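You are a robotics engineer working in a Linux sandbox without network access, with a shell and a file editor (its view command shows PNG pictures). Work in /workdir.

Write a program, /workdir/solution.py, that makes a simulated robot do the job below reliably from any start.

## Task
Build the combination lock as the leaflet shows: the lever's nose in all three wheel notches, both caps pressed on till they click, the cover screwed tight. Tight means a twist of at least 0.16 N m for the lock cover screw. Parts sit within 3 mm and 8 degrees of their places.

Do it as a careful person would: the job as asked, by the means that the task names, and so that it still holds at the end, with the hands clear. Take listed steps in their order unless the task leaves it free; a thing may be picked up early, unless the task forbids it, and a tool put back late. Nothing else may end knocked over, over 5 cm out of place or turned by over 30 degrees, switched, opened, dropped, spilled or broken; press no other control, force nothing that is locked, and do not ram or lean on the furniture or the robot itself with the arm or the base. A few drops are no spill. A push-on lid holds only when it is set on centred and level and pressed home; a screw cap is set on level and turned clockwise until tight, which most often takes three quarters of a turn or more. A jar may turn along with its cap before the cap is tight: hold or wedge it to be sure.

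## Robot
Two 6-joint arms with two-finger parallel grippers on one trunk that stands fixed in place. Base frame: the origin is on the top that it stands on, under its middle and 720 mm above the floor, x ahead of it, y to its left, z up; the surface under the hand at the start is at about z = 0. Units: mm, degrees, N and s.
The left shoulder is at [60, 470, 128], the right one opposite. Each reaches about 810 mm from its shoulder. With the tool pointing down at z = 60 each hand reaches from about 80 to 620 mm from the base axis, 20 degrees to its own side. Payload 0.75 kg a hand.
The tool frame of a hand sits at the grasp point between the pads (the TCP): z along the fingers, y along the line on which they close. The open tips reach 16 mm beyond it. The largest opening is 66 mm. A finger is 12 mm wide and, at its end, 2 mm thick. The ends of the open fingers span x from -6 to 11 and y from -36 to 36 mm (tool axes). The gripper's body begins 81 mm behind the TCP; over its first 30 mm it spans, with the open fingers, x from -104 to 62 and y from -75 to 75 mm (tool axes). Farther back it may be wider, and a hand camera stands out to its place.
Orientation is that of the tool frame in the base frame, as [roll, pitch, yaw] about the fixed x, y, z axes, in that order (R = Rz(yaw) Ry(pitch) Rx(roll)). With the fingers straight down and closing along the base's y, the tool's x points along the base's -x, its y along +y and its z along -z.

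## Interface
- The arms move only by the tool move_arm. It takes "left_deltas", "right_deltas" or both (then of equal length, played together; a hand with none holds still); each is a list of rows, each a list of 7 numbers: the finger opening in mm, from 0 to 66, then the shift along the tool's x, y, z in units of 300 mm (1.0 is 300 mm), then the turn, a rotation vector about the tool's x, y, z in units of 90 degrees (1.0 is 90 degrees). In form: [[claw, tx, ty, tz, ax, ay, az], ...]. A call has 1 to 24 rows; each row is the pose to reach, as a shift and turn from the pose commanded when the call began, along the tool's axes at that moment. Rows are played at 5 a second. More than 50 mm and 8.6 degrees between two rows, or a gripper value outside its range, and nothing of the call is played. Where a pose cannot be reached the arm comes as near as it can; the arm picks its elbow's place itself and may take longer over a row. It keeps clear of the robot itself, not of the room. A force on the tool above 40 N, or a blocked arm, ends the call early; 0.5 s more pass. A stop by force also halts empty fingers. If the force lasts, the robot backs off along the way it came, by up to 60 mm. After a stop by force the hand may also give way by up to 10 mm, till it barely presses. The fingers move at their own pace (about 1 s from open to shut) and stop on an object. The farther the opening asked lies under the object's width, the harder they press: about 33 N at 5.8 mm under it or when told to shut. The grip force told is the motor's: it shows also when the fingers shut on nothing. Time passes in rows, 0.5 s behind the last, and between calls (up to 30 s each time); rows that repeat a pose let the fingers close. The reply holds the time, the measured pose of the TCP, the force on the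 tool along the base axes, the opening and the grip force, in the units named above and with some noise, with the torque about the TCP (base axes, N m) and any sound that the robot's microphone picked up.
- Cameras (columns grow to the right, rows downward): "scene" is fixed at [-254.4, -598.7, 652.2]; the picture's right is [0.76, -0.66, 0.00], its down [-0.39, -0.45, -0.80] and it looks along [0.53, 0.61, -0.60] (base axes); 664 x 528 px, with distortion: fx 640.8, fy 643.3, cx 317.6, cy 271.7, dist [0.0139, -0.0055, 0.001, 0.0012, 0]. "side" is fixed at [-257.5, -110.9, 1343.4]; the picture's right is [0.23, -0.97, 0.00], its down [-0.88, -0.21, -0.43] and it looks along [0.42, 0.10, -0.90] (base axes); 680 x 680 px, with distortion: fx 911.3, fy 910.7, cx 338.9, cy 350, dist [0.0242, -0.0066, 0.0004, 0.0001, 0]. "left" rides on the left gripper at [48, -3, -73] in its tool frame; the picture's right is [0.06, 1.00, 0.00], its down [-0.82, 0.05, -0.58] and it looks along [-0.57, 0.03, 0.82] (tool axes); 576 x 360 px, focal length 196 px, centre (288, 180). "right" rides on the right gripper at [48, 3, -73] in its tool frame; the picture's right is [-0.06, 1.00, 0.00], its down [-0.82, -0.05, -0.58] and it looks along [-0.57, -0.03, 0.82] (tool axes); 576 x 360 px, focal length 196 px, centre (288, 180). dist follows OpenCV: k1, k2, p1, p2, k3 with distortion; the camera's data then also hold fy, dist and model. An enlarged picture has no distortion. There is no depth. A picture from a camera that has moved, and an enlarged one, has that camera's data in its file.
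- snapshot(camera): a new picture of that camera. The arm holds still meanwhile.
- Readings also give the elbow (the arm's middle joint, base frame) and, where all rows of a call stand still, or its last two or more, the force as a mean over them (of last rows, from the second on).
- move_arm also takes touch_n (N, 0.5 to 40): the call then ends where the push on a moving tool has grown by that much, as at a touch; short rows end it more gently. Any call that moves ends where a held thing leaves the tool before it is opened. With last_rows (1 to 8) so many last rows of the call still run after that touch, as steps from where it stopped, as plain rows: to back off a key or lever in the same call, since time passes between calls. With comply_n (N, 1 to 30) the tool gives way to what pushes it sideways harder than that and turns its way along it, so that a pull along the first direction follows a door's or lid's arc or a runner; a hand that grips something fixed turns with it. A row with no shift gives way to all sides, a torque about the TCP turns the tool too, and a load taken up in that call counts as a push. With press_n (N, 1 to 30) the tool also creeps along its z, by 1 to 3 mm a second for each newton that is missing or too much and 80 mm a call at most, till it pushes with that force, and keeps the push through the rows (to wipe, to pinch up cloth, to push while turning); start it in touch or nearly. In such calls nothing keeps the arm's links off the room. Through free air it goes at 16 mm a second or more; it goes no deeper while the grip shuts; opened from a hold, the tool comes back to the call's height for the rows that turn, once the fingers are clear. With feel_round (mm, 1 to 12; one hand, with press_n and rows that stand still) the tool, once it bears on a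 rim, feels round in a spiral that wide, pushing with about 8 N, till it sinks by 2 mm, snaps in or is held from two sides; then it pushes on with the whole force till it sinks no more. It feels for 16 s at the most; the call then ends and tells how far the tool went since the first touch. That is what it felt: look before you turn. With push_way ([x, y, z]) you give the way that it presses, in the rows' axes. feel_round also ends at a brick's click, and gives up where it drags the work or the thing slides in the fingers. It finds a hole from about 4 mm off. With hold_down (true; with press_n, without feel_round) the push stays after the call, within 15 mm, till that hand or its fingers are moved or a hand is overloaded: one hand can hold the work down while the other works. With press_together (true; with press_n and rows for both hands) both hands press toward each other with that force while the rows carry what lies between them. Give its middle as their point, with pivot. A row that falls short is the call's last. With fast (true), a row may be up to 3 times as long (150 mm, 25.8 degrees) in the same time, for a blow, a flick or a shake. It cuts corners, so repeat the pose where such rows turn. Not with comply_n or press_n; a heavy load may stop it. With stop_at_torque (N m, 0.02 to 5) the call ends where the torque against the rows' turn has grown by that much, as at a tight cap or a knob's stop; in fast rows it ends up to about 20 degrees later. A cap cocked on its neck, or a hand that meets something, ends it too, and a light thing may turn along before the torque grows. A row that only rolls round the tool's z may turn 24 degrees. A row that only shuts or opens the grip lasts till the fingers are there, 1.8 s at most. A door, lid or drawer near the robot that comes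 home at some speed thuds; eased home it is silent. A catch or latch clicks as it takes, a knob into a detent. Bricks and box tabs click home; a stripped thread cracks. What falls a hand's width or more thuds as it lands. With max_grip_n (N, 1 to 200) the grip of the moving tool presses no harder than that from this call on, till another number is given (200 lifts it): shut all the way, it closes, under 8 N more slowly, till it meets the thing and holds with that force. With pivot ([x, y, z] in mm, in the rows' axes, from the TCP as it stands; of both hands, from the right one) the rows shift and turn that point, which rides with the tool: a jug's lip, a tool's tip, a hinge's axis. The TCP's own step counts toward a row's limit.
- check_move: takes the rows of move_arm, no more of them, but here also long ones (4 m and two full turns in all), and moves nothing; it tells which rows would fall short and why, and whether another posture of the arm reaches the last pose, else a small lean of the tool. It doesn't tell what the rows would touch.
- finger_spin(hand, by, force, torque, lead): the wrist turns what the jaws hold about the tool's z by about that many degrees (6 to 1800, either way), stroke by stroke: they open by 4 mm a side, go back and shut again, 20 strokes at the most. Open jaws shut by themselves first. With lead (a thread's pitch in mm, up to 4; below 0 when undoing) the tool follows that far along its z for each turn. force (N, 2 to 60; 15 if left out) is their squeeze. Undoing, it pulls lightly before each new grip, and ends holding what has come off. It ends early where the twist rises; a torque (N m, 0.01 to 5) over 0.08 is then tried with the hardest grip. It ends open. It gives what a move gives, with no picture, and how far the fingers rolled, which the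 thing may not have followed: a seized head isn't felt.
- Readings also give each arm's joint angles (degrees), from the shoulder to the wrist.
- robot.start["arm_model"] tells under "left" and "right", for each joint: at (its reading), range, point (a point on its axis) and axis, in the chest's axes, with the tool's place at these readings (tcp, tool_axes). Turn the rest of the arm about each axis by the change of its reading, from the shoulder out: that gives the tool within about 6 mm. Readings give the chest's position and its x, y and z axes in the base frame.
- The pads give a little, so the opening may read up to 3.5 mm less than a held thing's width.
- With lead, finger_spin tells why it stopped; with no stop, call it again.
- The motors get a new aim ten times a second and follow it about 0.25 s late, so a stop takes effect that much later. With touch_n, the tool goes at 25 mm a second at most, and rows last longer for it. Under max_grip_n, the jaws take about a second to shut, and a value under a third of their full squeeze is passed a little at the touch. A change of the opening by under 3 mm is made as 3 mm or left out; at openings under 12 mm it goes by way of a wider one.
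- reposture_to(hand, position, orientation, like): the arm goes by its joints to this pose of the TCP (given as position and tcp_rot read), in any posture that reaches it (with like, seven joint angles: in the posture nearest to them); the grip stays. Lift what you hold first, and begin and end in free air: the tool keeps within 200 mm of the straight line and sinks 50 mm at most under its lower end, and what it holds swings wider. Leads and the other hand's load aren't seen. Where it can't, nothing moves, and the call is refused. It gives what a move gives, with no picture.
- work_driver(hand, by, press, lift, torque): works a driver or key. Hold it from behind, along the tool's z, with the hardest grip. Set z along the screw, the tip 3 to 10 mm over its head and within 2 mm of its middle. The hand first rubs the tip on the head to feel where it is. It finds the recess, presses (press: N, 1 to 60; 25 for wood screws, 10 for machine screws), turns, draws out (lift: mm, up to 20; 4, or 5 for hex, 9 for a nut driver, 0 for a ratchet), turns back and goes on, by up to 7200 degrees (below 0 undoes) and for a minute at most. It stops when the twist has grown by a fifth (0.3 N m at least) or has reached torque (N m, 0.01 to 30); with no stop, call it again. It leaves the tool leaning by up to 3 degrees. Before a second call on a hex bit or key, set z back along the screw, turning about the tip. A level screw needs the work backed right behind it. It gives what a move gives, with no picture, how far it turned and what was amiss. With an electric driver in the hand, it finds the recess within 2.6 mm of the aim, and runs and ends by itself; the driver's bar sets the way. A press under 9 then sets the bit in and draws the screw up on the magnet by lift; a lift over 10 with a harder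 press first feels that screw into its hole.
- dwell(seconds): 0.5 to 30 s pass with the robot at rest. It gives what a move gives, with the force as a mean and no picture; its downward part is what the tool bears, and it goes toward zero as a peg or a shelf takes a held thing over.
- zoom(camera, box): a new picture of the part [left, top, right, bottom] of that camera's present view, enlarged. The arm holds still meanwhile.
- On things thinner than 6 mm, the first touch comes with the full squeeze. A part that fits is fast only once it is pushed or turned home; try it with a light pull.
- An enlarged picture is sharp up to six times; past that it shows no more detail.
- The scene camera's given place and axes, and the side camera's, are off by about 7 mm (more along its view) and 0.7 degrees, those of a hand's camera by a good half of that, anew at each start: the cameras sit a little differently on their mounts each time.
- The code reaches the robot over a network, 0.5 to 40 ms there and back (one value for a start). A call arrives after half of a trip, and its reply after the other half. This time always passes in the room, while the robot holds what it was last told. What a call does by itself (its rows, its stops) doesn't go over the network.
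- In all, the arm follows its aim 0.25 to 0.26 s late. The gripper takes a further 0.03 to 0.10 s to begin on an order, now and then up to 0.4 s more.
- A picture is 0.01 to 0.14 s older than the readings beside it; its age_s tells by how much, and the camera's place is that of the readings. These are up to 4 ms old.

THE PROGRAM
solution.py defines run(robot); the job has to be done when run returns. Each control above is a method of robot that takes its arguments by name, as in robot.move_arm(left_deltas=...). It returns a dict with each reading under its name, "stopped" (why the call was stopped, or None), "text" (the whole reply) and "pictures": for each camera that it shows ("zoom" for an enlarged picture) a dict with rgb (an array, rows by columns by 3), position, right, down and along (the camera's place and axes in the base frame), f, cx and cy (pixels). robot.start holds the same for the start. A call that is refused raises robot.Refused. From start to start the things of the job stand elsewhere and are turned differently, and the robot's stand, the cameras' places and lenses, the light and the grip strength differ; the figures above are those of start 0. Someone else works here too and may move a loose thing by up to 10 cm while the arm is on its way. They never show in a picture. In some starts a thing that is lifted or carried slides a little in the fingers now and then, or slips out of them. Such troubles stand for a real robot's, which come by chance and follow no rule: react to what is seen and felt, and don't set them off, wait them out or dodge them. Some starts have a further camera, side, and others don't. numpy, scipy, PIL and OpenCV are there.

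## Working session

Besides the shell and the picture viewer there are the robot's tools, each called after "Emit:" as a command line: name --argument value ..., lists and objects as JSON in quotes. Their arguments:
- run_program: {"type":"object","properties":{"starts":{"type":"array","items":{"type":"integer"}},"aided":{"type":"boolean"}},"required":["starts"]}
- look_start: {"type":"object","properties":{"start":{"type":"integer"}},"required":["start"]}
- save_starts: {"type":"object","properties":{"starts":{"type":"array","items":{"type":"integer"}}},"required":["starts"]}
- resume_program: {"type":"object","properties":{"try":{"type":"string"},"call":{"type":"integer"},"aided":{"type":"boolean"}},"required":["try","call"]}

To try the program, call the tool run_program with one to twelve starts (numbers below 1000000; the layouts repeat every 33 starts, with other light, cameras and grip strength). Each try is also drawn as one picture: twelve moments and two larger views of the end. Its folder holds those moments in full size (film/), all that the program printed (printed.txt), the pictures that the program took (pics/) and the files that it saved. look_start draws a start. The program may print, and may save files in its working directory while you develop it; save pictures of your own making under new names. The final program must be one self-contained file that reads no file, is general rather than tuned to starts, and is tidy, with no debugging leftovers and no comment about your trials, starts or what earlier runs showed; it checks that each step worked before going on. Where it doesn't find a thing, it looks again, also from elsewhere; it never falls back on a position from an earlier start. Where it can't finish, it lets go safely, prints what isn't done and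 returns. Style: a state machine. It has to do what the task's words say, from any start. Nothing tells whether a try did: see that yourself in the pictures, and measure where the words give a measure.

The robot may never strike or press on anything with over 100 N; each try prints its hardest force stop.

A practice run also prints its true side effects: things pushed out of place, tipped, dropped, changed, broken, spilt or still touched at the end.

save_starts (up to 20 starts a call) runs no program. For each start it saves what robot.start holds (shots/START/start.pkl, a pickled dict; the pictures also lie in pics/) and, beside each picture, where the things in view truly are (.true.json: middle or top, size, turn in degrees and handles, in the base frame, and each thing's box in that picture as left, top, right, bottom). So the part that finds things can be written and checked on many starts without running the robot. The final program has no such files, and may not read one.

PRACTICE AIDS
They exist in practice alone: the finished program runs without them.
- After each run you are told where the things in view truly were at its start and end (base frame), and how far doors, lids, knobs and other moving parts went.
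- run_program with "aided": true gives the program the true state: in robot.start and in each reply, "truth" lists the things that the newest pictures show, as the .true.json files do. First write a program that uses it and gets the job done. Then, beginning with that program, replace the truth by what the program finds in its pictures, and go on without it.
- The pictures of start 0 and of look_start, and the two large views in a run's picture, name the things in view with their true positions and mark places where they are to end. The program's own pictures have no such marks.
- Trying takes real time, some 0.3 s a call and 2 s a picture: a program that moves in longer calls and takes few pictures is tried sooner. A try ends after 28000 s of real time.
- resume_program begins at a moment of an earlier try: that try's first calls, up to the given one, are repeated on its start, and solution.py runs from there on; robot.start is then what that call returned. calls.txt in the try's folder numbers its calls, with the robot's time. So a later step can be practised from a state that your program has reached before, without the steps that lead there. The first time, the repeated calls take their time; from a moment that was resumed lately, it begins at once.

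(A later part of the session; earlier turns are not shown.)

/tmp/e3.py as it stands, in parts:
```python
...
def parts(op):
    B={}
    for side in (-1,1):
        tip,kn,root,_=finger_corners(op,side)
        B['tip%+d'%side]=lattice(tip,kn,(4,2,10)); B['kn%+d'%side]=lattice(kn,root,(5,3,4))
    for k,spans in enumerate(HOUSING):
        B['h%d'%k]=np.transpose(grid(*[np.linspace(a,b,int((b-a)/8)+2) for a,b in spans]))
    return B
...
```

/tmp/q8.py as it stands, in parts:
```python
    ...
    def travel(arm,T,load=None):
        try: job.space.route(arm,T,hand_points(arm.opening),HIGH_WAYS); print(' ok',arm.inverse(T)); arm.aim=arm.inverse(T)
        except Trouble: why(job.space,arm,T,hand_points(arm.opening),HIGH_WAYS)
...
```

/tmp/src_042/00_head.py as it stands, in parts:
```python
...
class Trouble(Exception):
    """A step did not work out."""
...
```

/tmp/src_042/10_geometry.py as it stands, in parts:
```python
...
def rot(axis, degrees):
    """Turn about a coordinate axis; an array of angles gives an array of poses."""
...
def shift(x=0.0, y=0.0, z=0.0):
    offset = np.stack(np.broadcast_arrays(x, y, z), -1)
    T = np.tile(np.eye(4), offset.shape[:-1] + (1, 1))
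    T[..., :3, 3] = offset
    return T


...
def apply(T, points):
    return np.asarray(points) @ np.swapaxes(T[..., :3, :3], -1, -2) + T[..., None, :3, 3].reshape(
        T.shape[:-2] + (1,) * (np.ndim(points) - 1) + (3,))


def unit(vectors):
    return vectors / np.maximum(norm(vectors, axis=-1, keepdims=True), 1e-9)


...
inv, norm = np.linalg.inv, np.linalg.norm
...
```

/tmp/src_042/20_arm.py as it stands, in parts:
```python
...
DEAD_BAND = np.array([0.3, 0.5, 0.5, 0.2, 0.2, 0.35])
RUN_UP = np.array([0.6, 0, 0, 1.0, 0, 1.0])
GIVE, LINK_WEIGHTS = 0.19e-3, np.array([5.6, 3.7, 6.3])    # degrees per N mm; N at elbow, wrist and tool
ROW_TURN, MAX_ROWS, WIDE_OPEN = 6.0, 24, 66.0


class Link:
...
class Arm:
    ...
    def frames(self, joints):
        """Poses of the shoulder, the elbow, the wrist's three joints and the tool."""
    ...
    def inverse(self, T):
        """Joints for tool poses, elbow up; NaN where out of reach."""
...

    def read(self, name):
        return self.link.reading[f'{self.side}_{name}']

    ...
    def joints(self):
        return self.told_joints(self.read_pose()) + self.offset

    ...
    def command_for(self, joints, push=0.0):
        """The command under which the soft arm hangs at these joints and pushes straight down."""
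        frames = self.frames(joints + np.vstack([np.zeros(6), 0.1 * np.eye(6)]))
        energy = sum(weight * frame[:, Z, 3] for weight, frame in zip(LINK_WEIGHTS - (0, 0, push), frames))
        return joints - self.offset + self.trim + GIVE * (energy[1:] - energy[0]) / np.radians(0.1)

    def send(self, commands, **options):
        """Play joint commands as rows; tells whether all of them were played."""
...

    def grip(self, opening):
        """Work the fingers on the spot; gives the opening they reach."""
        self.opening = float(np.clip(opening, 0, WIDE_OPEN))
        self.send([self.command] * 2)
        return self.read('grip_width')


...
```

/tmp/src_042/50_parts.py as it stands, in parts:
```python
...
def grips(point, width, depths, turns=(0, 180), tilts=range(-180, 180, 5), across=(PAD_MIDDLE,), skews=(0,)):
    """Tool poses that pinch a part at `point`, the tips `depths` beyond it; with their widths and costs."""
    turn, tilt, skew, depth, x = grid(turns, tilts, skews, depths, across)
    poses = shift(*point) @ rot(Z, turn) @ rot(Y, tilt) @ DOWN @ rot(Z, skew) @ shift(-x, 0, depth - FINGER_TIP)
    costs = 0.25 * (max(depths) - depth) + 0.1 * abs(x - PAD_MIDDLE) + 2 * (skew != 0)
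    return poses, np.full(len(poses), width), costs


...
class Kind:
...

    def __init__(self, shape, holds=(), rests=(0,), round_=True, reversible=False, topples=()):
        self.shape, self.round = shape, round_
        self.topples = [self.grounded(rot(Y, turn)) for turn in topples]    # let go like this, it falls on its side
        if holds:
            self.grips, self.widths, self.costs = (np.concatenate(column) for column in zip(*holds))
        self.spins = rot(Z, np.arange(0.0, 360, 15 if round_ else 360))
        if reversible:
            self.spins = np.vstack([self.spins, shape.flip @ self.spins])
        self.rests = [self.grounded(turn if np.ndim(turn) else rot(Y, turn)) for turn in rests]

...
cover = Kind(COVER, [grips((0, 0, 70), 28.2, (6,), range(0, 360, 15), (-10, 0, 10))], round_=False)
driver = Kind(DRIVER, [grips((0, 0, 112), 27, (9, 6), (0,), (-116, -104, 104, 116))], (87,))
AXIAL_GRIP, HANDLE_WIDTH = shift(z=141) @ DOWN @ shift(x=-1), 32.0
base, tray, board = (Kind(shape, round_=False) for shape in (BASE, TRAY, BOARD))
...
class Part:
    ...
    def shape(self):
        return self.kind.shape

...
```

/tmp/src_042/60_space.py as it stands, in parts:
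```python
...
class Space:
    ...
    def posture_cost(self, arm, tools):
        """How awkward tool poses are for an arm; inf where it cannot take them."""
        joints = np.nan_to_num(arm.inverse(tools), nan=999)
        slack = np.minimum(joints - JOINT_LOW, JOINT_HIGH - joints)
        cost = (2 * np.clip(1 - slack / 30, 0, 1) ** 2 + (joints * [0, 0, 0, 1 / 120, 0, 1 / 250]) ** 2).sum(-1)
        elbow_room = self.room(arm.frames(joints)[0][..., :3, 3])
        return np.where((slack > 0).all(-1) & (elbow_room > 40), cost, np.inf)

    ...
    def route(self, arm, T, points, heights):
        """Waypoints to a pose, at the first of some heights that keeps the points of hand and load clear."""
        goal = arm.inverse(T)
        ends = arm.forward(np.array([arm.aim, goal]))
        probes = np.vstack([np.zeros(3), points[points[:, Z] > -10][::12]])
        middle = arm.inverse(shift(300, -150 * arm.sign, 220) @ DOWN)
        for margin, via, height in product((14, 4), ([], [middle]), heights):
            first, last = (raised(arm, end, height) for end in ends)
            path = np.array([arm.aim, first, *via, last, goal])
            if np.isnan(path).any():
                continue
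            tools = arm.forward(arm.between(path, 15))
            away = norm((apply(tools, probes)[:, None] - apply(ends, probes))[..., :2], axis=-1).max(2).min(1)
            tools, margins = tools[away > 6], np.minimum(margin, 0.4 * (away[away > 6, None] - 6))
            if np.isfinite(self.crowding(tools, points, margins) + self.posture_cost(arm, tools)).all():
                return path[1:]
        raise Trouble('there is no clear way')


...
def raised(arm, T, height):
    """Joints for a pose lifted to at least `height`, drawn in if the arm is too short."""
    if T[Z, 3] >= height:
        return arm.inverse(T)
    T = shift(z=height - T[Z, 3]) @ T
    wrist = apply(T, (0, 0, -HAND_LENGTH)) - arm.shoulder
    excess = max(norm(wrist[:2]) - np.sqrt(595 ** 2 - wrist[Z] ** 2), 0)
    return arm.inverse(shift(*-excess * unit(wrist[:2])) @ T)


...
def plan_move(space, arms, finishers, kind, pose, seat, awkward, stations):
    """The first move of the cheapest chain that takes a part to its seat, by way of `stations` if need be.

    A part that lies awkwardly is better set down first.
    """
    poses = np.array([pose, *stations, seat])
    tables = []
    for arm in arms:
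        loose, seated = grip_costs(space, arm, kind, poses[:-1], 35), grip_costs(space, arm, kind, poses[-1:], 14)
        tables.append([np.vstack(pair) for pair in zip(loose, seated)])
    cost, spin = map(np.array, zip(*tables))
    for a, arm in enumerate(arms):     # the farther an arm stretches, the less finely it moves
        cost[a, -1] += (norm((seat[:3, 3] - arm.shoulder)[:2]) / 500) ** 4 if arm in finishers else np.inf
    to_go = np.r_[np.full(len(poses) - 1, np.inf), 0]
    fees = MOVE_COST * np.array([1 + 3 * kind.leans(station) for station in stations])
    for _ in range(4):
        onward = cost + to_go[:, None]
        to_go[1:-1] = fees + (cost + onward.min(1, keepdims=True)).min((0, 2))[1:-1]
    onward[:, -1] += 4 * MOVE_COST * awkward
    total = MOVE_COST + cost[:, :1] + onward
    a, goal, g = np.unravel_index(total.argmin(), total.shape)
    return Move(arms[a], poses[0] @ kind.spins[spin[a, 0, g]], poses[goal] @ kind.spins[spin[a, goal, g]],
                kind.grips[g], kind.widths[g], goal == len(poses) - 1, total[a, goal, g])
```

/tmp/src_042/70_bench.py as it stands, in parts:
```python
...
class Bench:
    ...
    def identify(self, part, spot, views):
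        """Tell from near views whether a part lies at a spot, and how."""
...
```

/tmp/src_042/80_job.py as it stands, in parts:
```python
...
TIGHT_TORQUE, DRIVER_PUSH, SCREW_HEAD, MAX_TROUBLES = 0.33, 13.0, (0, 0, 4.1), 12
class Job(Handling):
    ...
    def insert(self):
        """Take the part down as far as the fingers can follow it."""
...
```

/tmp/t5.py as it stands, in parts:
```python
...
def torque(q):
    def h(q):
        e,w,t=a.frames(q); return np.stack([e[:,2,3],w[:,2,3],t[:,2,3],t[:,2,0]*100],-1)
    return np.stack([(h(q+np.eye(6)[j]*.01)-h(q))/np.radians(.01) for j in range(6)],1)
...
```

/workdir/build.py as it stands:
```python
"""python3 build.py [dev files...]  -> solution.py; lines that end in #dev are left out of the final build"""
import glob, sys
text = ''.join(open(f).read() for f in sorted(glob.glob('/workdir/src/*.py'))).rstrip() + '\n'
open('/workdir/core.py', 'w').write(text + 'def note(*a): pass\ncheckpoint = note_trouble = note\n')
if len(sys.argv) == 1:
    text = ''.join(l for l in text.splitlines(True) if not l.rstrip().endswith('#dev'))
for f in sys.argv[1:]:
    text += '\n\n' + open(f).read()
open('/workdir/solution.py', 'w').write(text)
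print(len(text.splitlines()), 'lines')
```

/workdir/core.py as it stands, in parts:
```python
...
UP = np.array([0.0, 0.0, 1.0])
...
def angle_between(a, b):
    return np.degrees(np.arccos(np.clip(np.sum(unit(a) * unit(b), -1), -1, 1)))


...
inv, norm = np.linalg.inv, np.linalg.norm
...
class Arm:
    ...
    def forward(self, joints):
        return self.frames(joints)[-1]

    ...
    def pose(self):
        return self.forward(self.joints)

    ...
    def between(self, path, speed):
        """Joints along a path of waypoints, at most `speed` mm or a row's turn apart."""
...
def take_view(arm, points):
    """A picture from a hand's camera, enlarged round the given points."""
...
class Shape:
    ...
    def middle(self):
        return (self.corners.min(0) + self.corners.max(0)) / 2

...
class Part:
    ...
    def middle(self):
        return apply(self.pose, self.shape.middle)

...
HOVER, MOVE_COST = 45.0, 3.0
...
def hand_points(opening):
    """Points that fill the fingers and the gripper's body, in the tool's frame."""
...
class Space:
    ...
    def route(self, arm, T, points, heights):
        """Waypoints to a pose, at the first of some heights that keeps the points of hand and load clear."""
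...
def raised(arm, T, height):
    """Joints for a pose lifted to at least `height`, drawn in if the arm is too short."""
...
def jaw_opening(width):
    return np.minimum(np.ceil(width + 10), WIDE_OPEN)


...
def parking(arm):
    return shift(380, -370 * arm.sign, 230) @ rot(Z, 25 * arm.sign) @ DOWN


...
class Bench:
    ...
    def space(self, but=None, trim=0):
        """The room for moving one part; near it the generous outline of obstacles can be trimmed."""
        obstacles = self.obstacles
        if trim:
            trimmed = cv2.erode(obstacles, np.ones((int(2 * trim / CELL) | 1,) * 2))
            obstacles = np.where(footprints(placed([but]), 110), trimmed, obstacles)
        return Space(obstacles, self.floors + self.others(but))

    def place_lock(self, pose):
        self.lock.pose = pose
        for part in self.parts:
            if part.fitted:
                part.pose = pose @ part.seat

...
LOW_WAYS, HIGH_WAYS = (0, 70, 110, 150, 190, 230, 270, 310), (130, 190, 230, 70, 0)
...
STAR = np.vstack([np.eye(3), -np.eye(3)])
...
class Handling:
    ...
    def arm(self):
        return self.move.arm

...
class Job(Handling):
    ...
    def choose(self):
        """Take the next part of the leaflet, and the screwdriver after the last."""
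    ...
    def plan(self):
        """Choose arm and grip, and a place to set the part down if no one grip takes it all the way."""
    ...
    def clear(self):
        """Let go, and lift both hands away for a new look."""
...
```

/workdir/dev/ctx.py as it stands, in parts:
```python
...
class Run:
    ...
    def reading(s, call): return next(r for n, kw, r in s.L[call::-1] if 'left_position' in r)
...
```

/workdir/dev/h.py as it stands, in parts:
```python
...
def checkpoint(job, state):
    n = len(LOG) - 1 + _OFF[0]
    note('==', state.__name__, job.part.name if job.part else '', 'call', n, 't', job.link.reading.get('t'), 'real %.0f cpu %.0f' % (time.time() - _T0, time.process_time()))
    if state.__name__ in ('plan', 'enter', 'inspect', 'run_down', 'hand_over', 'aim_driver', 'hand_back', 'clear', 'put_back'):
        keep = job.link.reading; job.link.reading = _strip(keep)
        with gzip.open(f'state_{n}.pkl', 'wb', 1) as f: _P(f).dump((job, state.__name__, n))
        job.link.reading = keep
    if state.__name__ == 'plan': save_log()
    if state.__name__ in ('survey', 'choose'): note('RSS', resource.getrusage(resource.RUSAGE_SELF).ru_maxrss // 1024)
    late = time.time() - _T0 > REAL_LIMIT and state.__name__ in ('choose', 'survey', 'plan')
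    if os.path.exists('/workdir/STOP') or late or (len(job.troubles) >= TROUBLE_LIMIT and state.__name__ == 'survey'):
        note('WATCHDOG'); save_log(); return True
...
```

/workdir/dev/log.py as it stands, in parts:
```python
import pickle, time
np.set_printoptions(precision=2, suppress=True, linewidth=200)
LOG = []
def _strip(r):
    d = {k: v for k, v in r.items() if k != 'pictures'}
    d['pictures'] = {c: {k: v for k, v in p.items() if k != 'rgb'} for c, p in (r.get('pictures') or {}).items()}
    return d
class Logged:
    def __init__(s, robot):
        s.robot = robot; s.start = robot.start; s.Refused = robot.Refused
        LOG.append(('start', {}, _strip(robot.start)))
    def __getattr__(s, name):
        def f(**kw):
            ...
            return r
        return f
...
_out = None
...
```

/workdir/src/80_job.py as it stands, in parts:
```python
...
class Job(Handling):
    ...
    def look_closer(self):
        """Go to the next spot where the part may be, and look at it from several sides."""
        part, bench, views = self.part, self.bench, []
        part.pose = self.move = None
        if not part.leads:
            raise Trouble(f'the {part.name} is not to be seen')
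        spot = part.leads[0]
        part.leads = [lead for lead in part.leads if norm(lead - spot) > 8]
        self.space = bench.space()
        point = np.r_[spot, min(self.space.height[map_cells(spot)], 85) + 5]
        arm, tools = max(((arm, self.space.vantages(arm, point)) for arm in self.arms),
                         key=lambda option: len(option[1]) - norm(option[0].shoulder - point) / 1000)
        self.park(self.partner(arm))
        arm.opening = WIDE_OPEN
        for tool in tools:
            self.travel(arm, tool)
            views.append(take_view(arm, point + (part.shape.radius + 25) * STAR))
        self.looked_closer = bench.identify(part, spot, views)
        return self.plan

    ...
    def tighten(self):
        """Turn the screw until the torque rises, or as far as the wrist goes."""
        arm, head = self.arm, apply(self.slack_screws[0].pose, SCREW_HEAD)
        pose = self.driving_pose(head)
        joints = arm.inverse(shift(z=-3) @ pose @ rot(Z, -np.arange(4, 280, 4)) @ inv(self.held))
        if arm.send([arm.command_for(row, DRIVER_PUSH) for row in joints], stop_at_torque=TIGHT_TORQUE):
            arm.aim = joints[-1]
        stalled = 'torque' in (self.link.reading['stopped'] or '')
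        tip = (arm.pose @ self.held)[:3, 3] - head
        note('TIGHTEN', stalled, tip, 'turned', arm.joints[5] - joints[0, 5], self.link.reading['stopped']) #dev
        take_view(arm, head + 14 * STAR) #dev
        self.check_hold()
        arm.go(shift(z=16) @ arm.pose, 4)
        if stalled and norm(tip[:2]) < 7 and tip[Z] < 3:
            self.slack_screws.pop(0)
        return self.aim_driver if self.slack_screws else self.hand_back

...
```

View /tmp/m.png

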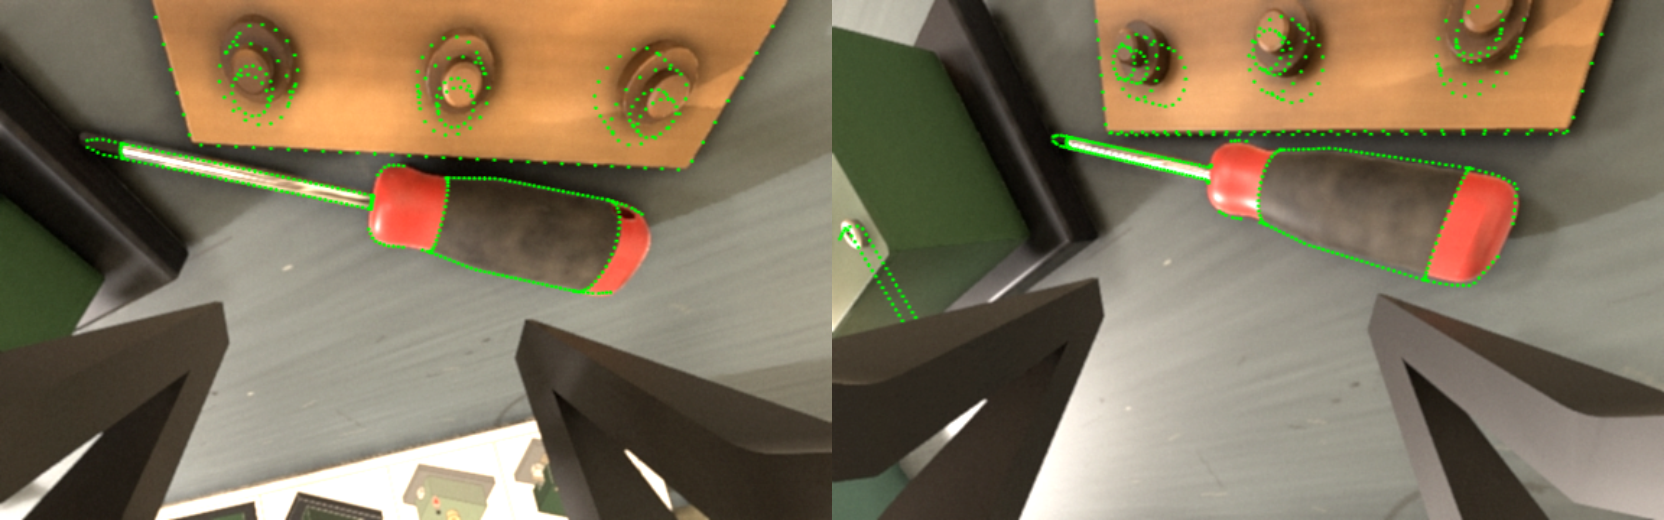

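```bash
cd /workdir; cat src/00_head.py; sed -n 60,76p src/50_parts.py; cat > /tmp/ed1.py <<'E'
import sys; sys.path.insert(0,'/workdir')
from dev.ed import sub
sub('src/20_arm.py',
("ROW_TURN, MAX_ROWS, WIDE_OPEN = 6.0, 24, 66.0\n",
 "ROW_TURN, MAX_ROWS, WIDE_OPEN = 6.0, 24, 66.0\nELBOW_CORNERS, LEFT_LIMIT = np.array([(-78, -30, -15), (-78, 30, -15)]), 578\n"),
("    def read(self, name):\n",
 '''    def clears_wall(self, joints):
        """Whether the back of the elbow keeps off a wall that stands right beside the left shoulder."""
        return apply(self.frames(joints)[0], ELBOW_CORNERS)[..., Y].max(-1) < LEFT_LIMIT

    def read(self, name):
'''))
sub('src/60_space.py',
("        return np.where((slack > 0).all(-1) & (elbow_room > 40), cost, np.inf)",
 "        return np.where((slack > 0).all(-1) & (elbow_room > 40) & arm.clears_wall(joints), cost, np.inf)"),
('''    """Joints for a pose lifted to at least `height`, drawn in if the arm is too short."""''',
 '''    """Joints for a pose lifted to at least `height`; drawn in if the arm is too short, out if it leans far back."""'''),
("    return arm.inverse(shift(*-excess * unit(wrist[:2])) @ T)",
 "    joints = arm.inverse(shift(*np.outer(unit(wrist[:2]), np.arange(0, 150, 5) - excess)) @ T)\n    return joints[arm.clears_wall(joints).argmax()]"),
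("        raise Trouble('there is no clear way')","        raise Blocked('there is no clear way')"),
("    to_go = np.r_[np.full(len(poses) - 1, np.inf), 0]\n","    cost[:, -1, kind.spare] = np.inf\n    to_go = np.r_[np.full(len(poses) - 1, np.inf), 0]\n"))
sub('src/50_parts.py',
("round_=True, reversible=False, topples=()):","round_=True, reversible=False, topples=(), spares=()):"),
("            self.grips, self.widths, self.costs = (np.concatenate(column) for column in zip(*holds))\n",
 "            self.grips, self.widths, self.costs = (np.concatenate(column) for column in zip(*holds, *spares))\n"
 "            self.spare = slice(sum(len(hold[0]) for hold in holds), None)   # only for getting it out of a corner\n"),
("(-116, -104, 104, 116))], (87,))\n",
 "(-116, -104, 104, 116))], (87,),\n              spares=[grips((0, 0, z), 33, (8, 4), (0,), (-105, -90, -75, 75, 90, 105)) for z in (150, 165, 180)])\n"))
sub('src/80_job.py',
("""            self.travel(arm, tool)
            views.append(take_view(arm, point + (part.shape.radius + 25) * STAR))
        self.looked_closer = bench.identify(part, spot, views)
""","""            with suppress(Blocked):
                self.travel(arm, tool)
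                views.append(take_view(arm, point + (part.shape.radius + 25) * STAR))
        self.looked_closer = bench.identify(part, spot, views)
"""),
("""        joints = arm.inverse(shift(z=-3) @ pose @ rot(Z, -np.arange(4, 280, 4)) @ inv(self.held))
        if arm.send([arm.command_for(row, DRIVER_PUSH) for row in joints], stop_at_torque=TIGHT_TORQUE):
            arm.aim = joints[-1]
        stalled = 'torque' in (self.link.reading['stopped'] or '')
""","""        joints = arm.inverse(shift(z=-3) @ pose @ rot(Z, -np.arange(4, 280, 4)) @ inv(self.held))
        stalled = arm.twist(joints, DRIVER_PUSH, TIGHT_TORQUE)
"""))
sub('src/20_arm.py',
("    def grip(self, opening):\n",'''    def twist(self, path, push, torque):
        """Turn the tool clockwise along joints, pushing down; tells whether it stalled at the torque.

        The robot counts a torque from the start of each call, so what is borne by then is taken off.
        """
        borne = 0.0
        for rows in np.array_split(path, -(-len(path) // MAX_ROWS)):
            if not self.send([self.command_for(row, push) for row in rows], stop_at_torque=torque - borne):
                return 'torque' in (self.link.reading['stopped'] or '')
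            self.aim, borne = rows[-1], max(self.read('torque')[Z] - ROLL_FRICTION, 0)
            if borne > torque - 0.04:
                return True
        return False

    def grip(self, opening):
'''),
("RUN_UP = np.array([0.6, 0, 0, 1.0, 0, 1.0])\n","RUN_UP, ROLL_FRICTION = np.array([0.6, 0, 0, 1.0, 0, 1.0]), 0.15\n"))
E
python3 /tmp/ed1.py; grep -n "^def apply" -A8 src/10_geometry.py; grep -n "^def shift" -A8 src/10_geometry.py; grep -n "^def examine" -A22 src/70_bench.py; grep -n "^def merit" -A12 src/70_bench.py
```

```text
"""Build the combination lock with a two-armed robot.

The arms first calibrate their joints and hand cameras on pictures of the bench and map it.
A state machine then takes the parts in the leaflet's order: find, pick, relay or stand up
where needed, fit, verify. Lengths are in mm, angles in degrees, poses are 4 x 4 matrices.
"""
from collections import Counter
from dataclasses import dataclass, field
from functools import cached_property, lru_cache
from itertools import islice, product

import cv2
import numpy as np
from scipy import ndimage, sparse
from scipy.sparse.csgraph import connected_components
from scipy.spatial import ConvexHull
from scipy.spatial.transform import Rotation

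X, Y, Z = 0, 1, 2
UP = np.array([0.0, 0.0, 1.0])


class Trouble(Exception):
    """A step did not work out."""


class Strayed(Trouble):
    """A part is not where it was let go in the lock."""


    LEAFLET.box((16 * slab - 8, 300), (-232, 232), (0, 26 * (slab + 1)))
POST_CAP, LEVER_CAP = cap_shape(10.5, 6.5), cap_shape(8.0, 4.0)
SPACER = Shape(1.0).lathe((12.4, 0), (12.4, 4)).ring(7.0, 4)
DISC = Shape(1.2).lathe((17.6, 0), (17.6, 5.5), (17, 6)).ring(6.6, 6)
SPRING = Shape(0.8).lathe((6.05, 0), (6.05, 16)).ring(3.6, 16).ring(3.6, 0)
PLUNGER = Shape(0.8).lathe((6.8, 0), (6.8, 18.7), (4, 21.8)).ring(6.8, 11.2).ring(3.5, 0)
BOLT_END = Shape(1.5).box((94, 101), (-12, 12), (30, 47.5))  # in the lock's frame: what the cover leaves bare
SCREW = Shape(0.6).lathe((2, -12), (3, -10.5), (3, 0)).lathe((5.5, 0), (5.5, 3), (4.3, 4.1))


def grips(point, width, depths, turns=(0, 180), tilts=range(-180, 180, 5), across=(PAD_MIDDLE,), skews=(0,)):
    """Tool poses that pinch a part at `point`, the tips `depths` beyond it; with their widths and costs."""
    turn, tilt, skew, depth, x = grid(turns, tilts, skews, depths, across)
    poses = shift(*point) @ rot(Z, turn) @ rot(Y, tilt) @ DOWN @ rot(Z, skew) @ shift(-x, 0, depth - FINGER_TIP)
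    costs = 0.25 * (max(depths) - depth) + 0.1 * abs(x - PAD_MIDDLE) + 2 * (skew != 0)
    return poses, np.full(len(poses), width), costs

38:def apply(T, points):
39-    return np.asarray(points) @ np.swapaxes(T[..., :3, :3], -1, -2) + T[..., None, :3, 3].reshape(
40-        T.shape[:-2] + (1,) * (np.ndim(points) - 1) + (3,))
41-
42-
43-def unit(vectors):
44-    return vectors / np.maximum(norm(vectors, axis=-1, keepdims=True), 1e-9)
45-
46-
14:def shift(x=0.0, y=0.0, z=0.0):
15-    offset = np.stack(np.broadcast_arrays(x, y, z), -1)
16-    T = np.tile(np.eye(4), offset.shape[:-1] + (1, 1))
17-    T[..., :3, 3] = offset
18-    return T
19-
20-
21-def make_pose(position, matrix):
22-    T = shift(*position)
168:def examine(kind, spot, floor, views, others, leans=()):
169-    """The best pose of a thing near a spot, on a floor given as a height map.
170-
171-    Where the floor is uneven the thing may lean; `leans` are the turns from which that is tried anywhere.
172-    """
173-    shape = kind.shape
174-    under, around = (np.unique(floor[map_cells(spot + np.transpose(grid(span, span)))]) - 0.3
175-                     for span in ((-8, 8), shape.radius * np.linspace(-1, 1, 7)))
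176-    if kind in PEGGED_KINDS and under.max() > 0:
177-        under = np.union1d(under, PEG_SHOULDER - 0.3)
178-    middle = np.r_[spot, under.max() + apply(kind.rests[0], shape.middle)[Z] + 2]
179-    others = [(other, pose) for other, pose in others
180-              if norm(apply(pose, other.middle) - middle) < other.radius + shape.radius + 40]
181-    views = best_views(views, middle, others, 7)
182-
183-    def refine(pose, reach, tilt=0.1, lift=0.7):
184-        found = fit(shape, pose, views, (reach, reach, lift, tilt, tilt, 8), reach, others=others)
185-        return found if found.seen > 60 else Fit(pose)
186-
187-    def best(fits):
188-        return max(fits, key=lambda found: found.score, default=Fit(None))
189-
190-    attitudes = kind.attitudes(min(15, 120 * shape.grain / shape.radius))
123:def merit(part, found, views, others, white):
124-    """The score of a fit, lessened if what it covers has another hue than the part."""
125-    shape = part.shape
126-    if not found.score or shape.radius > 60:
127-        return found.score
128-    points = apply(found.pose, shape.middle + 0.75 * (shape.skin - shape.middle))
129-    colours = [sample(view.rgb, view.project(points)[0])
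130-               for view in best_views(views, apply(found.pose, shape.middle), others, 7) or views]
131-    hue = np.median(tint(np.vstack(colours).astype(np.float32), white), 0)[:2]
132-    note('    hue', part.name, hue, round(found.score, 2)) if len(views) < 4 else None #dev
133-    return found.score * np.exp(-(max(norm(hue - part.colour[:2]) - 0.2, 0) / 0.12) ** 2)
134-
135-
```

```bash
cd /workdir; cat > /tmp/ed2.py <<'E'
import sys; sys.path.insert(0,'/workdir')
from dev.ed import sub
sub('src/00_head.py',("from dataclasses import","from contextlib import suppress\nfrom dataclasses import"),
("class Strayed(Trouble):",'class Blocked(Trouble):\n    """No clear way leads to a pose."""\n\n\nclass Strayed(Trouble):'))
sub('src/80_job.py',("self.looked_closer = bench.identify(part, spot, views)","self.looked_closer = bool(views) and bench.identify(part, spot, views)"))
E
python3 /tmp/ed2.py; python3 build.py dev/log.py dev/h.py; cat dev/stress.py | head -60
cat > /tmp/q10.py <<'E'
import sys; sys.path.insert(0,'/workdir')
from dev.ctx import *
import core
np.set_printoptions(precision=0, suppress=True, linewidth=200)
core.note=lambda *a: print(*a) if a[0]=='PLAN' else None
def corner(arm,path): return apply(arm.frames(arm.between(np.vstack([arm.aim,path]),10))[0],ELBOW_CORNERS)[...,1].max()
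for run,c in (('042_start44',183),('042_start58',181),('042_start86',1121)):
    R=Run(run); job=R.job(c); job.park=lambda a:None; job.tries.clear()
    if job.part.fitted: job.choose()
    print(run,job.part.name,job.plan().__name__); arm=job.arm; m=job.move; arm.aim=arm.joints
    T=shift(z=HOVER+14)@job.part.pose@m.grip
    p=job.space.route(arm,T,hand_points(jaw_opening(m.width)),HIGH_WAYS); print(p, corner(arm,p)); arm.aim=arm.inverse(shift(z=HOVER)@job.part.pose@m.grip)
    p=job.space.route(arm,shift(z=60)@m.goal@m.grip,np.vstack([hand_points(m.width),apply(inv(m.grip),job.part.shape.skin)]),LOW_WAYS); print(p,corner(arm,p))
    print('rise',raised(arm,arm.forward(arm.aim),170),arm.forward(raised(arm,arm.forward(arm.aim),170))[:3,3], arm.forward(arm.aim)[:3,3])
E
./py -W ignore /tmp/q10.py
```

```text
2415 lines
"""offline: which random placements of small parts have no grip at all"""
from dev.ctx import *
R=Run('029_start3'); job=R.job(100); B=job.bench; rng=np.random.default_rng(1)
for p in B.parts:
    if p.kind not in (cover,): p.pose=None
sp=B.space(); sp2=Space(cv2.erode(B.obstacles,np.ones((21,21))),B.floors+B.others()); L=B.lock.pose[:2,3]
floor=draw_solids(B.floors)
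im=cv2.cvtColor((np.clip(sp.height,0,160)*1.0).astype('uint8'),cv2.COLOR_GRAY2BGR); ims=[]
N=int(sys.argv[1])
for name in sys.argv[2:]:
    kind=getattr(core,name); pic=im.copy(); bad=0; t0=time.time(); n=0; out=[]
    while n<N:
        if n%3==0: r,a=rng.uniform(72,130),rng.uniform(-85,85); spot=r*rot(Z,a)[:2,0]
        else: spot=np.array([rng.uniform(20,540),L[1]+rng.uniform(-425,60)])
        rest=kind.rests[0 if rng.random()<(.8 if kind is screw else .4) else rng.integers(len(kind.rests))]
        pose=shift(*spot,floor[map_cells(spot)]-.3)@rot(Z,rng.uniform(0,360))@rest
        pts=apply(pose,kind.shape.skin); pts[:,2]=pts[:,2].min()+2
        if norm(spot)<72 or np.ptp(sp.height[map_cells(pts)])>1 or sp.room(pts).min()<4: continue
        n+=1
        c=min(grip_costs(sp,a,kind,pose[None],35)[0].min() for a in job.arms)
        if not np.isfinite(c): c=50+min(grip_costs(sp2,a,kind,pose[None],35)[0].min() for a in job.arms)
        ok=np.isfinite(c); bad+=not ok
        if not ok: out.append((*spot.round().astype(int).tolist(),int(angle_between(pose[:3,2],UP)),int(heading(pose[:3,2]))))
        cv2.circle(pic,tuple(int(x) for x in map_cells(spot)[::-1]),3,(0,0,255) if not ok else (0,255,255) if c>50 else (0,160,0),-1)
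    print(name,bad,'of',N,'%.0fs'%(time.time()-t0),out[:14],flush=True)
    pic=pic[80:480,110:520][::-1,::-1].copy(); cv2.putText(pic,name,(5,390),0,.6,(255,255,0),2); ims.append(pic)
while len(ims)%4: ims.append(ims[0]*0)
cv2.imwrite('/tmp/m.png',np.vstack([np.hstack(ims[i:i+4]) for i in range(0,len(ims),4)]))
PLAN copper wheel left 4.7 final tilts [20, 20] [ 59.  -6. 143.   7.  63.  13.] [ 69.  32.  78. -15.  84. -47.] pt [ 3.  0. 11.]
042_start44 copper wheel approach
[[ 62.  27.  71.   0.  92.   2.]
 [ 59. -17. 129.   6.  87.  16.]
 [ 59. -15. 137.   6.  77.  15.]] 573.2712246579572
[[ 59. -13. 139.   6.  74.  15.]
 [ 69.  29.  71. -15.  93. -49.]
 [ 69.  29.  71. -15.  93. -49.]] 554.467309810081
rise [ 59. -17. 122.   6.  95.  17.] [142. 293. 170.] [129. 314.  72.]
PLAN copper wheel left 4.6 final tilts [20, 20] [ 64.  -4. 141.   5.  63.  10.] [ 74.  30.  82. -14.  83. -42.] pt [ 3.  0. 11.]
042_start58 copper wheel approach
[[ 67.  23.  77.   1.  90.   8.]
 [ 64. -16. 128.   4.  87.  12.]
 [ 64. -13. 136.   4.  77.  11.]] 572.5007182512261
[[ 64. -11. 137.   4.  74.  11.]
 [ 74.  26.  75. -14.  93. -44.]
 [ 74.  26.  75. -14.  93. -44.]] 549.0863472112509
rise [ 64. -16. 121.   4.  95.  13.] [133. 287. 170.] [124. 305.  72.]
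PLAN screwdriver left 16.5 [180. -27.  10.] tilts [3, 3] [ 30.  15. 111.  -4.  54. -95.] [ 84.  12. 116.   1.  55.  23.] pt [-176.    0.    8.]
042_start86 screwdriver approach
[[ 51.  19.  85. -17.  90.  70.]
 [ 30.   7. 101.  -3.  72. -96.]
 [ 30.  10. 106.  -4.  64. -95.]] 489.87703203571624
[[ 30.   6.  98.  -3.  76. -96.]
 [ 84.   2. 103.   1.  78.  24.]
 [ 84.   6. 111.   1.  66.  24.]] 492.65911808378246
rise [ 30.   5.  95.  -3.  80. -96.] [396. 290. 170.] [396. 290.  70.]
```

```bash
cd /workdir; cat > /tmp/q11.py <<'E'
import sys; sys.path.insert(0,'/workdir')
from dev.ctx import *
import core,glob
np.set_printoptions(precision=0, suppress=True, linewidth=200)
core.note=lambda *a: None
seen=set(); ds=sorted(glob.glob('/workdir/runs/042_*'))+sorted(glob.glob('/workdir/runs/03[1-3]_*'),reverse=True)
for d in ds:
    k=int(d.split('start')[1])%33
    if k in seen or k%2!=int(sys.argv[1]): continue
    try: R=Run(os.path.basename(d)); job=R.job(next(n for n,l in R.notes if l.startswith('PLAN')))
    except Exception as e: continue
    seen.add(k); job.park=lambda a:None; out=[]
    for part in job.bench.parts[:7]:
        if part.pose is None: out.append('?'); continue
        dist=norm(part.middle[:2]-(60,470))
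        if dist<290:
            job.part=part; job.tries.clear(); job.shunned=[]
            try:
                s=job.plan().__name__; arm=job.arm; m=job.move; arm.aim=arm.inverse(parking(arm))
                job.space.route(arm,shift(z=HOVER+14)@part.pose@m.grip,hand_points(jaw_opening(m.width)),HIGH_WAYS); arm.aim=arm.inverse(shift(z=HOVER)@part.pose@m.grip)
                job.space.route(arm,shift(z=part.entry+26)@m.goal@m.grip,np.vstack([hand_points(m.width),apply(inv(m.grip),part.shape.skin)]),LOW_WAYS)
                out.append(f"{part.name} d{dist:.0f} c{m.cost:.1f} t{angle_between((m.start@m.grip)[:3,2],-UP):.0f} {'' if m.final else 'RELAY'}")
            except Exception as e: out.append(f'{part.name} FAIL {e!r}')
        part.fitted=True; job.bench.place_lock(job.lock)
    print(k,out,flush=True)
E
(./py -W ignore /tmp/q11.py 0 > /tmp/o0 2>&1 &  ./py -W ignore /tmp/q11.py 1 > /tmp/o1 2>&1; wait); cat /tmp/o0 /tmp/o1 | sort -n
```

```text
0 ['copper wheel d284 c3.7 t10 ']
1 ['brass wheel d245 c3.7 t10 ', 'steel wheel d278 c3.8 t10 ', 'copper wheel d194 c3.8 t10 ']
2 ['brass wheel d290 c3.7 t10 ', 'steel wheel d239 c3.9 t10 ', 'copper wheel d206 c3.7 t10 ']
3 ['copper wheel d250 c3.7 t10 ']
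4 []
5 ['brass wheel d255 c3.8 t10 ', 'copper wheel d210 c3.8 t10 ']
6 ['steel wheel d253 c3.9 t10 ', 'copper wheel d228 c3.7 t10 ']
7 ['brass wheel d240 c3.4 t10 ', 'steel wheel d207 c3.6 t10 ', 'copper wheel d158 c3.5 t10 ', 'drive disc d274 c3.4 t10 ']
8 ['brass wheel d266 c3.6 t10 ', 'steel wheel d273 c3.7 t10 ', 'copper wheel d201 c3.6 t10 ']
9 ['copper wheel d265 c3.8 t10 ']
10 ['copper wheel d264 c3.7 t10 ']
11 ['brass wheel d203 c3.7 t10 ', 'spacer 1 d252 c3.7 t10 ', 'steel wheel d253 c3.8 t10 ', 'copper wheel d165 c4.7 t20 ', 'spacer 3 d289 c3.7 t10 ', 'drive disc d279 c3.7 t10 ']
12 ['brass wheel d262 c3.5 t10 ', 'steel wheel d224 c3.7 t10 ', 'copper wheel d180 c3.5 t10 ']
13 ['brass wheel d220 c3.8 t10 ', 'copper wheel d201 c3.8 t10 ', 'spacer 3 d253 c3.8 t10 ']
14 ['brass wheel d203 c3.7 t10 ', 'spacer 1 d286 c3.7 t10 ', 'steel wheel d265 c3.8 t10 ', 'spacer 2 d244 c3.7 t10 ', 'copper wheel d175 c4.8 t20 ', 'drive disc d284 c3.7 t10 ']
15 ['copper wheel d259 c3.8 t10 ']
16 ['brass wheel d244 c3.2 t10 ', 'steel wheel d186 c3.3 t10 ', 'copper wheel d159 c3.3 t10 ', 'drive disc d263 c3.2 t10 ']
17 ['brass wheel d238 c3.7 t10 ', 'steel wheel d283 c3.8 t10 ', 'spacer 2 d287 c3.7 t10 ', 'copper wheel d196 c3.8 t10 ']
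18 ['brass wheel d282 c3.7 t10 ', 'copper wheel d233 c3.8 t10 ']
19 ['brass wheel d259 c3.7 t10 ', 'steel wheel d275 c3.8 t10 ', 'copper wheel d198 c3.8 t10 ']
20 ['brass wheel d255 c3.8 t10 ', 'steel wheel d192 c3.9 t10 ', 'copper wheel d170 c3.8 t10 ', 'drive disc d270 c3.7 t10 ']
21 ['steel wheel d234 c3.9 t10 ', 'copper wheel d236 c3.7 t10 ']
22 ['brass wheel d227 c3.7 t10 ', 'steel wheel d244 c3.8 t10 ', 'copper wheel d166 c3.8 t10 ', 'spacer 3 d290 c3.7 t10 ', 'drive disc d289 c3.7 t10 ']
23 ['brass wheel d262 c3.3 t10 ', 'steel wheel d146 c4.0 t10 ', 'copper wheel d195 c3.3 t10 ', 'drive disc d228 c3.3 t10 ']
24 ['steel wheel d232 c3.9 t10 ', 'copper wheel d229 c3.8 t10 ']
25 ['brass wheel d216 c3.6 t10 ', 'spacer 1 d270 c3.6 t10 ', 'steel wheel d257 c3.7 t10 ', 'copper wheel d171 c4.6 t20 ', 'drive disc d289 c3.6 t10 ']
26 ['steel wheel d257 c3.5 t10 ', 'copper wheel d235 c3.4 t10 ']
27 ['brass wheel d241 c3.7 t10 ', 'steel wheel d279 c3.8 t10 ', 'copper wheel d194 c3.8 t10 ']
28 ['copper wheel d260 c3.7 t10 ']
29 ['brass wheel d263 c3.5 t10 ', 'steel wheel d244 c3.6 t10 ', 'copper wheel d185 c3.5 t10 ']
30 ['brass wheel d241 c3.5 t10 ', 'steel wheel d222 c3.7 t10 ', 'copper wheel d163 c3.6 t10 ', 'drive disc d284 c3.5 t10 ']
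31 ['brass wheel d270 c3.5 t10 ', 'steel wheel d254 c3.6 t10 ', 'copper wheel d194 c3.5 t10 ']
32 ['brass wheel d265 c3.8 t10 ', 'steel wheel d225 c3.9 t10 ', 'copper wheel d182 c3.8 t10 ']
```

```bash
cd /workdir; grep -n "FOUND screw\|CLOSER\|PLAN screw\|AT screw\|TROUBLE\|SEATED screw" runs/042_start71/notes.txt | cut -c1-190; grep -n "FOUND screw\|CLOSER\|PLAN screw\|AT screw\|TROUBLE\|SEATED screw" runs/042_start35/notes.txt | cut -c1-190 | head -14;  sed -n 268,322p src/70_bench.py
```

```text
12:[95] FOUND screwdriver [(270, -146, 0.8, 0.08), (449, -163, 0.77, 0.58)] [ 441.89 -276.02    6.79  -64.14   68.83   67.64]
22:[95] FOUND screw 1 [(181, -148, 0.33, 0.37), (598, -244, 0.26, 0.16), (519, -368, 0.16, 0.0), (217, -203, 0.13, 0.01), (369, 335, 0.12, 0.18), (191, 264, 0.12, 0.0), (238, 307, 0.11, 0.0)
23:[95] FOUND screw 2 [(598, -244, 0.26, 0.16), (519, -368, 0.16, 0.0), (217, -203, 0.13, 0.01), (369, 335, 0.12, 0.18), (191, 264, 0.12, 0.0), (238, 307, 0.11, 0.0), (324, -248, 0.11, 0.0),
535:[396] PLAN screw 1 right 9.5 final tilts [51, 25] [ 97.  19. 127. -63.  61. 141.] [58. 30. 74. 25. 78. 82.] pt [ 4.87  0.   13.66]
539:[400] AT screw 1 0.75 141
562:[418] SEATED screw 1 [ 0.09 -0.27  5.77  0.26 -0.22  0.  ] [0.52, 0.76, 0.76]
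581:[458] SEATED screw 1 [-0.01 -0.21  0.81  0.38 -0.22  0.  ] [0.78, 0.78, 0.76]
587:[466] CLOSER screw 2 [391. 283.] 3 0.27 [383.9  284.06   7.17  -8.43  71.45  11.75]
591:[474] CLOSER screw 2 [ 598. -244.] 3 0.1 [ 600.24 -244.78   -0.41 -141.76   34.37  103.46]
595:[482] CLOSER screw 2 [274. 220.] 3 0.34 [284.61 231.67  20.2  -11.7   27.44  58.46]
599:[488] CLOSER screw 2 [383. 276.] 3 0.29 [387.21 269.99   7.29 -17.03  67.99  -0.68]
603:[495] CLOSER screw 2 [ 371. -177.] 3 0.27 [ 346.   -193.03   23.63  -55.74   51.4    80.51]
607:[495] TROUBLE look_closer Trouble('the screw 2 is not to be seen')
612:[589] FOUND screw 2 [(-26, -57, 0.17, 0.0), (276, 224, 0.12, 0.01), (281, -108, 0.11, 0.0), (202, 210, 0.11, 0.03), (316, -111, 0.1, 0.03), (509, -57, 0.1, 0.18), (155, 310, 0.09, 0.01),
613:[589] FOUND screw 2 [(301, -44, 0.5, 0.0), (486, -138, 0.38, 0.0), (303, -21, 0.32, 0.0), (478, 97, 0.31, 0.0), (466, 128, 0.3, 0.0), (593, 299, 0.29, 0.0), (53, -68, 0.29, 0.0), (202, 1
617:[589] PLAN screw 2 right 19.1 [91.92 93.32  6.95] tilts [29, 15] [ 49.  15. 120. -21.  69. -27.] [ 82.  45.  61.  14.  69. -76.] pt [ 0.5  -3.88 13.23]
621:[592] AT screw 2 0.5 191
633:[601] PLAN screw 2 left 10.9 final tilts [46, 30] [  68.   10.  139.   95.   33. -134.] [43. 26. 84. 28. 82. 65.] pt [ 4.75  0.   13.6 ]
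637:[606] AT screw 2 0.38 148
639:[610] TROUBLE look_closer Trouble('there is no clear way')
644:[706] FOUND screw 2 [(90, 93, 0.29, 0.33), (202, 212, 0.12, 0.04), (518, -372, 0.12, 0.0), (-37, 76, 0.11, 0.0), (504, 249, 0.1, 0.22), (187, 239, 0.1, 0.0), (580, 292, 0.1, 0.25), (265,
645:[706] FOUND screw 2 [(477, -119, 0.46, 0.0), (466, 119, 0.4, 0.0), (482, -18, 0.35, 0.0), (53, -61, 0.34, 0.0), (64, -61, 0.32, 0.0), (477, -83, 0.29, 0.18), (44, -103, 0.29, 0.0), (73, 
649:[706] PLAN screw 2 left 11.3 final tilts [46, 30] [  68.   10.  139.   95.   33. -134.] [43. 25. 84. 28. 82. 65.] pt [ 4.75  0.   14.6 ]
653:[709] AT screw 2 0.35 148
655:[713] TROUBLE look_closer Trouble('there is no clear way')
660:[810] FOUND screw 2 [(-52, 404, 0.19, 0.29), (89, 91, 0.18, 0.36), (273, -259, 0.1, 0.0), (264, 318, 0.1, 0.03), (-38, 386, 0.09, 0.0), (322, -284, 0.09, 0.0), (315, -120, 0.09, 0.0), (5
661:[810] FOUND screw 2 [(480, -21, 0.4, 0.0), (478, 54, 0.33, 0.0), (499, -153, 0.33, 0.0), (526, -210, 0.29, 0.0), (13, 357, 0.27, 0.0), (37, -57, 0.26, 0.0), (-20, 380, 0.25, 0.0), (259, 
665:[810] PLAN screw 2 left 11.2 final tilts [46, 30] [  69.    9.  140.   98.   31. -135.] [43. 26. 83. 28. 82. 65.] pt [ 4.75  0.   13.6 ]
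669:[813] AT screw 2 0.61 148
695:[834] SEATED screw 2 [-1.22  0.49  2.74 -0.61 -1.2  -0.03] [0.69, 0.7, 0.68]
711:[869] SEATED screw 2 [-0.52 -1.04 -1.51  1.24 -1.03  0.05] [0.76, 0.76, 0.32]
716:[869] PLAN screwdriver right 11.3 final tilts [17, 44] [ 33.  29.  92.  17.  50. 117.] [ 53.   9.  93.  35.  46. 126.] pt [-105.17    0.    -20.3 ]
720:[876] AT screwdriver 0.61 252
12:[95] FOUND screwdriver [(332, -163, 0.8, 0.16), (444, -155, 0.74, 0.54)] [ 477.04 -262.74    6.    -78.87   58.65   83.1 ]
22:[95] FOUND screw 1 [(302, -81, 0.45, 0.35), (401, -30, 0.29, 0.36), (394, -37, 0.19, 0.34), (217, -174, 0.18, 0.13), (379, -173, 0.17, 0.03), (520, -356, 0.17, 0.0), (246, -168, 0.16, 0.0
23:[95] FOUND screw 2 [(302, -81, 0.45, 0.35), (217, -174, 0.18, 0.13), (379, -173, 0.17, 0.03), (520, -356, 0.17, 0.0), (246, -168, 0.16, 0.0), (324, -262, 0.15, 0.0), (516, -350, 0.15, 0.0
541:[405] CLOSER cover [428.  68.] 3 0.59 [ 418.22   39.36   -0.04   -0.03    0.22 -166.3 ]
584:[433] PLAN screw 1 right 13.4 [131.92 -43.32   6.95] tilts [4, 4] [52. 46. 59. -1. 71. 10.] [ 81.  26.  96.  -3.  62. 143.] pt [ 4.98  0.   12.56]
588:[437] AT screw 1 0.54 207
600:[447] PLAN screw 1 right 10.1 final tilts [51, 25] [  62.   19.  128.   91.   40. -134.] [ 80.  32.  72. -25.  79. -80.] pt [ 4.87  0.   13.66]
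604:[451] AT screw 1 0.67 143
628:[469] SEATED screw 1 [-0.04 -1.2   3.61  2.25 -0.11 -0.  ] [0.58, 0.65, 0.47]
640:[482] SEATED screw 1 [-0.06 -0.04  5.56  0.28  0.11  0.  ] [0.53, 0.77, 0.76]
648:[486] SEATED screw 1 [-0.2  -0.22  6.1   0.34 -0.03  0.  ] [0.51, 0.75, 0.76]
660:[499] SEATED screw 1 [-0.25 -0.23  5.82  0.41  0.03 -0.  ] [0.61, 0.73, 0.74]
668:[503] SEATED screw 1 [-0.2  -0.21  5.46  0.33  0.08  0.  ] [0.55, 0.76, 0.77]
682:[524] SEATED screw 1 [-0.32 -1.19 -0.13  2.48 -1.03  0.01] [0.63, 0.42, 0.21]
        """Spots where a patch of the part's colour and size has plain or known surroundings, and how clear each is."""
        half, reach, response = part.shape.breadth / 2 / CELL, int(1.2 * part.shape.radius / CELL) + 4, 0
        for height in heights:
            unlike = np.minimum(50 * norm((self.tints(height) - part.colour) * (3, 3, 1), axis=-1) + 10, 255)
            unlike = cv2.GaussianBlur(unlike.astype(np.float32), (0, 0), 0.3 * half)
            around = [cv2.morphologyEx(unlike, cv2.MORPH_CLOSE, bar(reach, turn)) for turn in range(0, 180, 30)]
            response = np.maximum(response, 1 - unlike / np.min(around, 0))
        plain = (like_bench(self.tints(5)) & self.tints(5).any(-1) | known).astype(np.float32)
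        narrow, wide = 2 * reach + 1, 2 * reach + 21
        inner, outer = (cv2.boxFilter(plain, -1, (size, size), normalize=False) for size in (narrow, wide))
        response = response * ((outer - inner) / (wide ** 2 - narrow ** 2)) ** 2
        peaks = np.argwhere((response == ndimage.maximum_filter(response, int(2 * half))) & (response > 0.04) & ~taken)
        for peak in sorted(map(tuple, peaks), key=lambda peak: -response[peak]):
            if not taken[peak]:
                labels = ndimage.label(response >= 0.5 * response[peak])[0]
                blob = labels == labels[peak]
                taken = taken | blob
                yield MAP_CORNER + CELL * np.argwhere(blob).mean(0), response[peak]

    def find(self, part, floors, others, barred=0, heights=(5, 15, 24), best=0.22):
        """Look for a part on the bench or on `floors`; sets its pose, if one beats `best`, and adds to its leads."""
        floor = draw_solids(floors)
        beside = [(shape, pose) for shape, pose in others if not any(pose is place for _, place in floors)]
        taken = footprints([robot_body(), *beside], 3) + barred > 0
        known = (footprints(others + floors, 10) > 0) | (part.shape.radius > 50)
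        near, far = map_cells(np.c_[(NEAR_EDGE, REACH), (0, 0)])[X]
        taken[:near] = taken[far:] = known[:near] = True
        leads = []
        self.log = [] #dev
        blobs = self.blobs(part, (60,) if part.kind is cover else heights, taken, known)
        for rank, (spot, clarity) in enumerate(islice(blobs, 30 if part.shape.radius < 20 else 10)):
            key = part.kind, *np.rint(spot), len(floors)
            if key not in self.examined:
                self.examined[key] = examine(part.kind, spot, floor, self.views, others)
            found = self.examined[key]
            score = merit(part, found, self.views, others, self.white)
            self.log.append((spot, clarity, score, found.pose)) #dev
            leads.append((score + clarity, apply(found.pose, part.shape.middle)[:2] if score > 0.3 else spot))
            if score > best and not taken[map_cells(apply(found.pose, part.shape.middle))]:
                best, part.pose = score, found.pose
            if best > (0.42 if part.kind is screw else 0.5) - 0.12 * (rank > 8):
                break
        part.leads += [spot for promise, spot in sorted(leads, key=lambda lead: -lead[0])[:4] if promise > 0.3]
        note('FOUND', part.name, [(*s.round().astype(int).tolist(), round(float(l), 2), round(float(c), 2)) for s, l, c, p in self.log], None if part.pose is None else pose_step(part.pose)) #dev


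class Bench:
    """What is known of the things on the bench."""

    def __init__(self):
        self.lock, self.driver = Part('lock base', base, BRONZE), Part('screwdriver', driver, RED)
        self.board, self.tray = Part('board', board, WOOD), Part('tray', tray, WOOD)
        self.parts, self.pegs = leaflet(), []
        self.obstacles = np.zeros(MAP_SHAPE, np.float32)
        self.white = None   # the colour of the bench top
```

```bash
cd /workdir; python3 build.py dev/log.py dev/h.py; rm -rf /tmp/src_043; cp -r src /tmp/src_043; grep -n "^RESUME\|^FIRST\|REAL_LIMIT *=\|TROUBLE_LIMIT *=" dev/h.py; ls STOP 2>/dev/null; df -h /workdir | tail -1
```

```text
2415 lines
2:REAL_LIMIT, TROUBLE_LIMIT = 4200, 6
50:RESUME = FIRST = None
/dev/vda        252G  7.8G   74G  10% /
```

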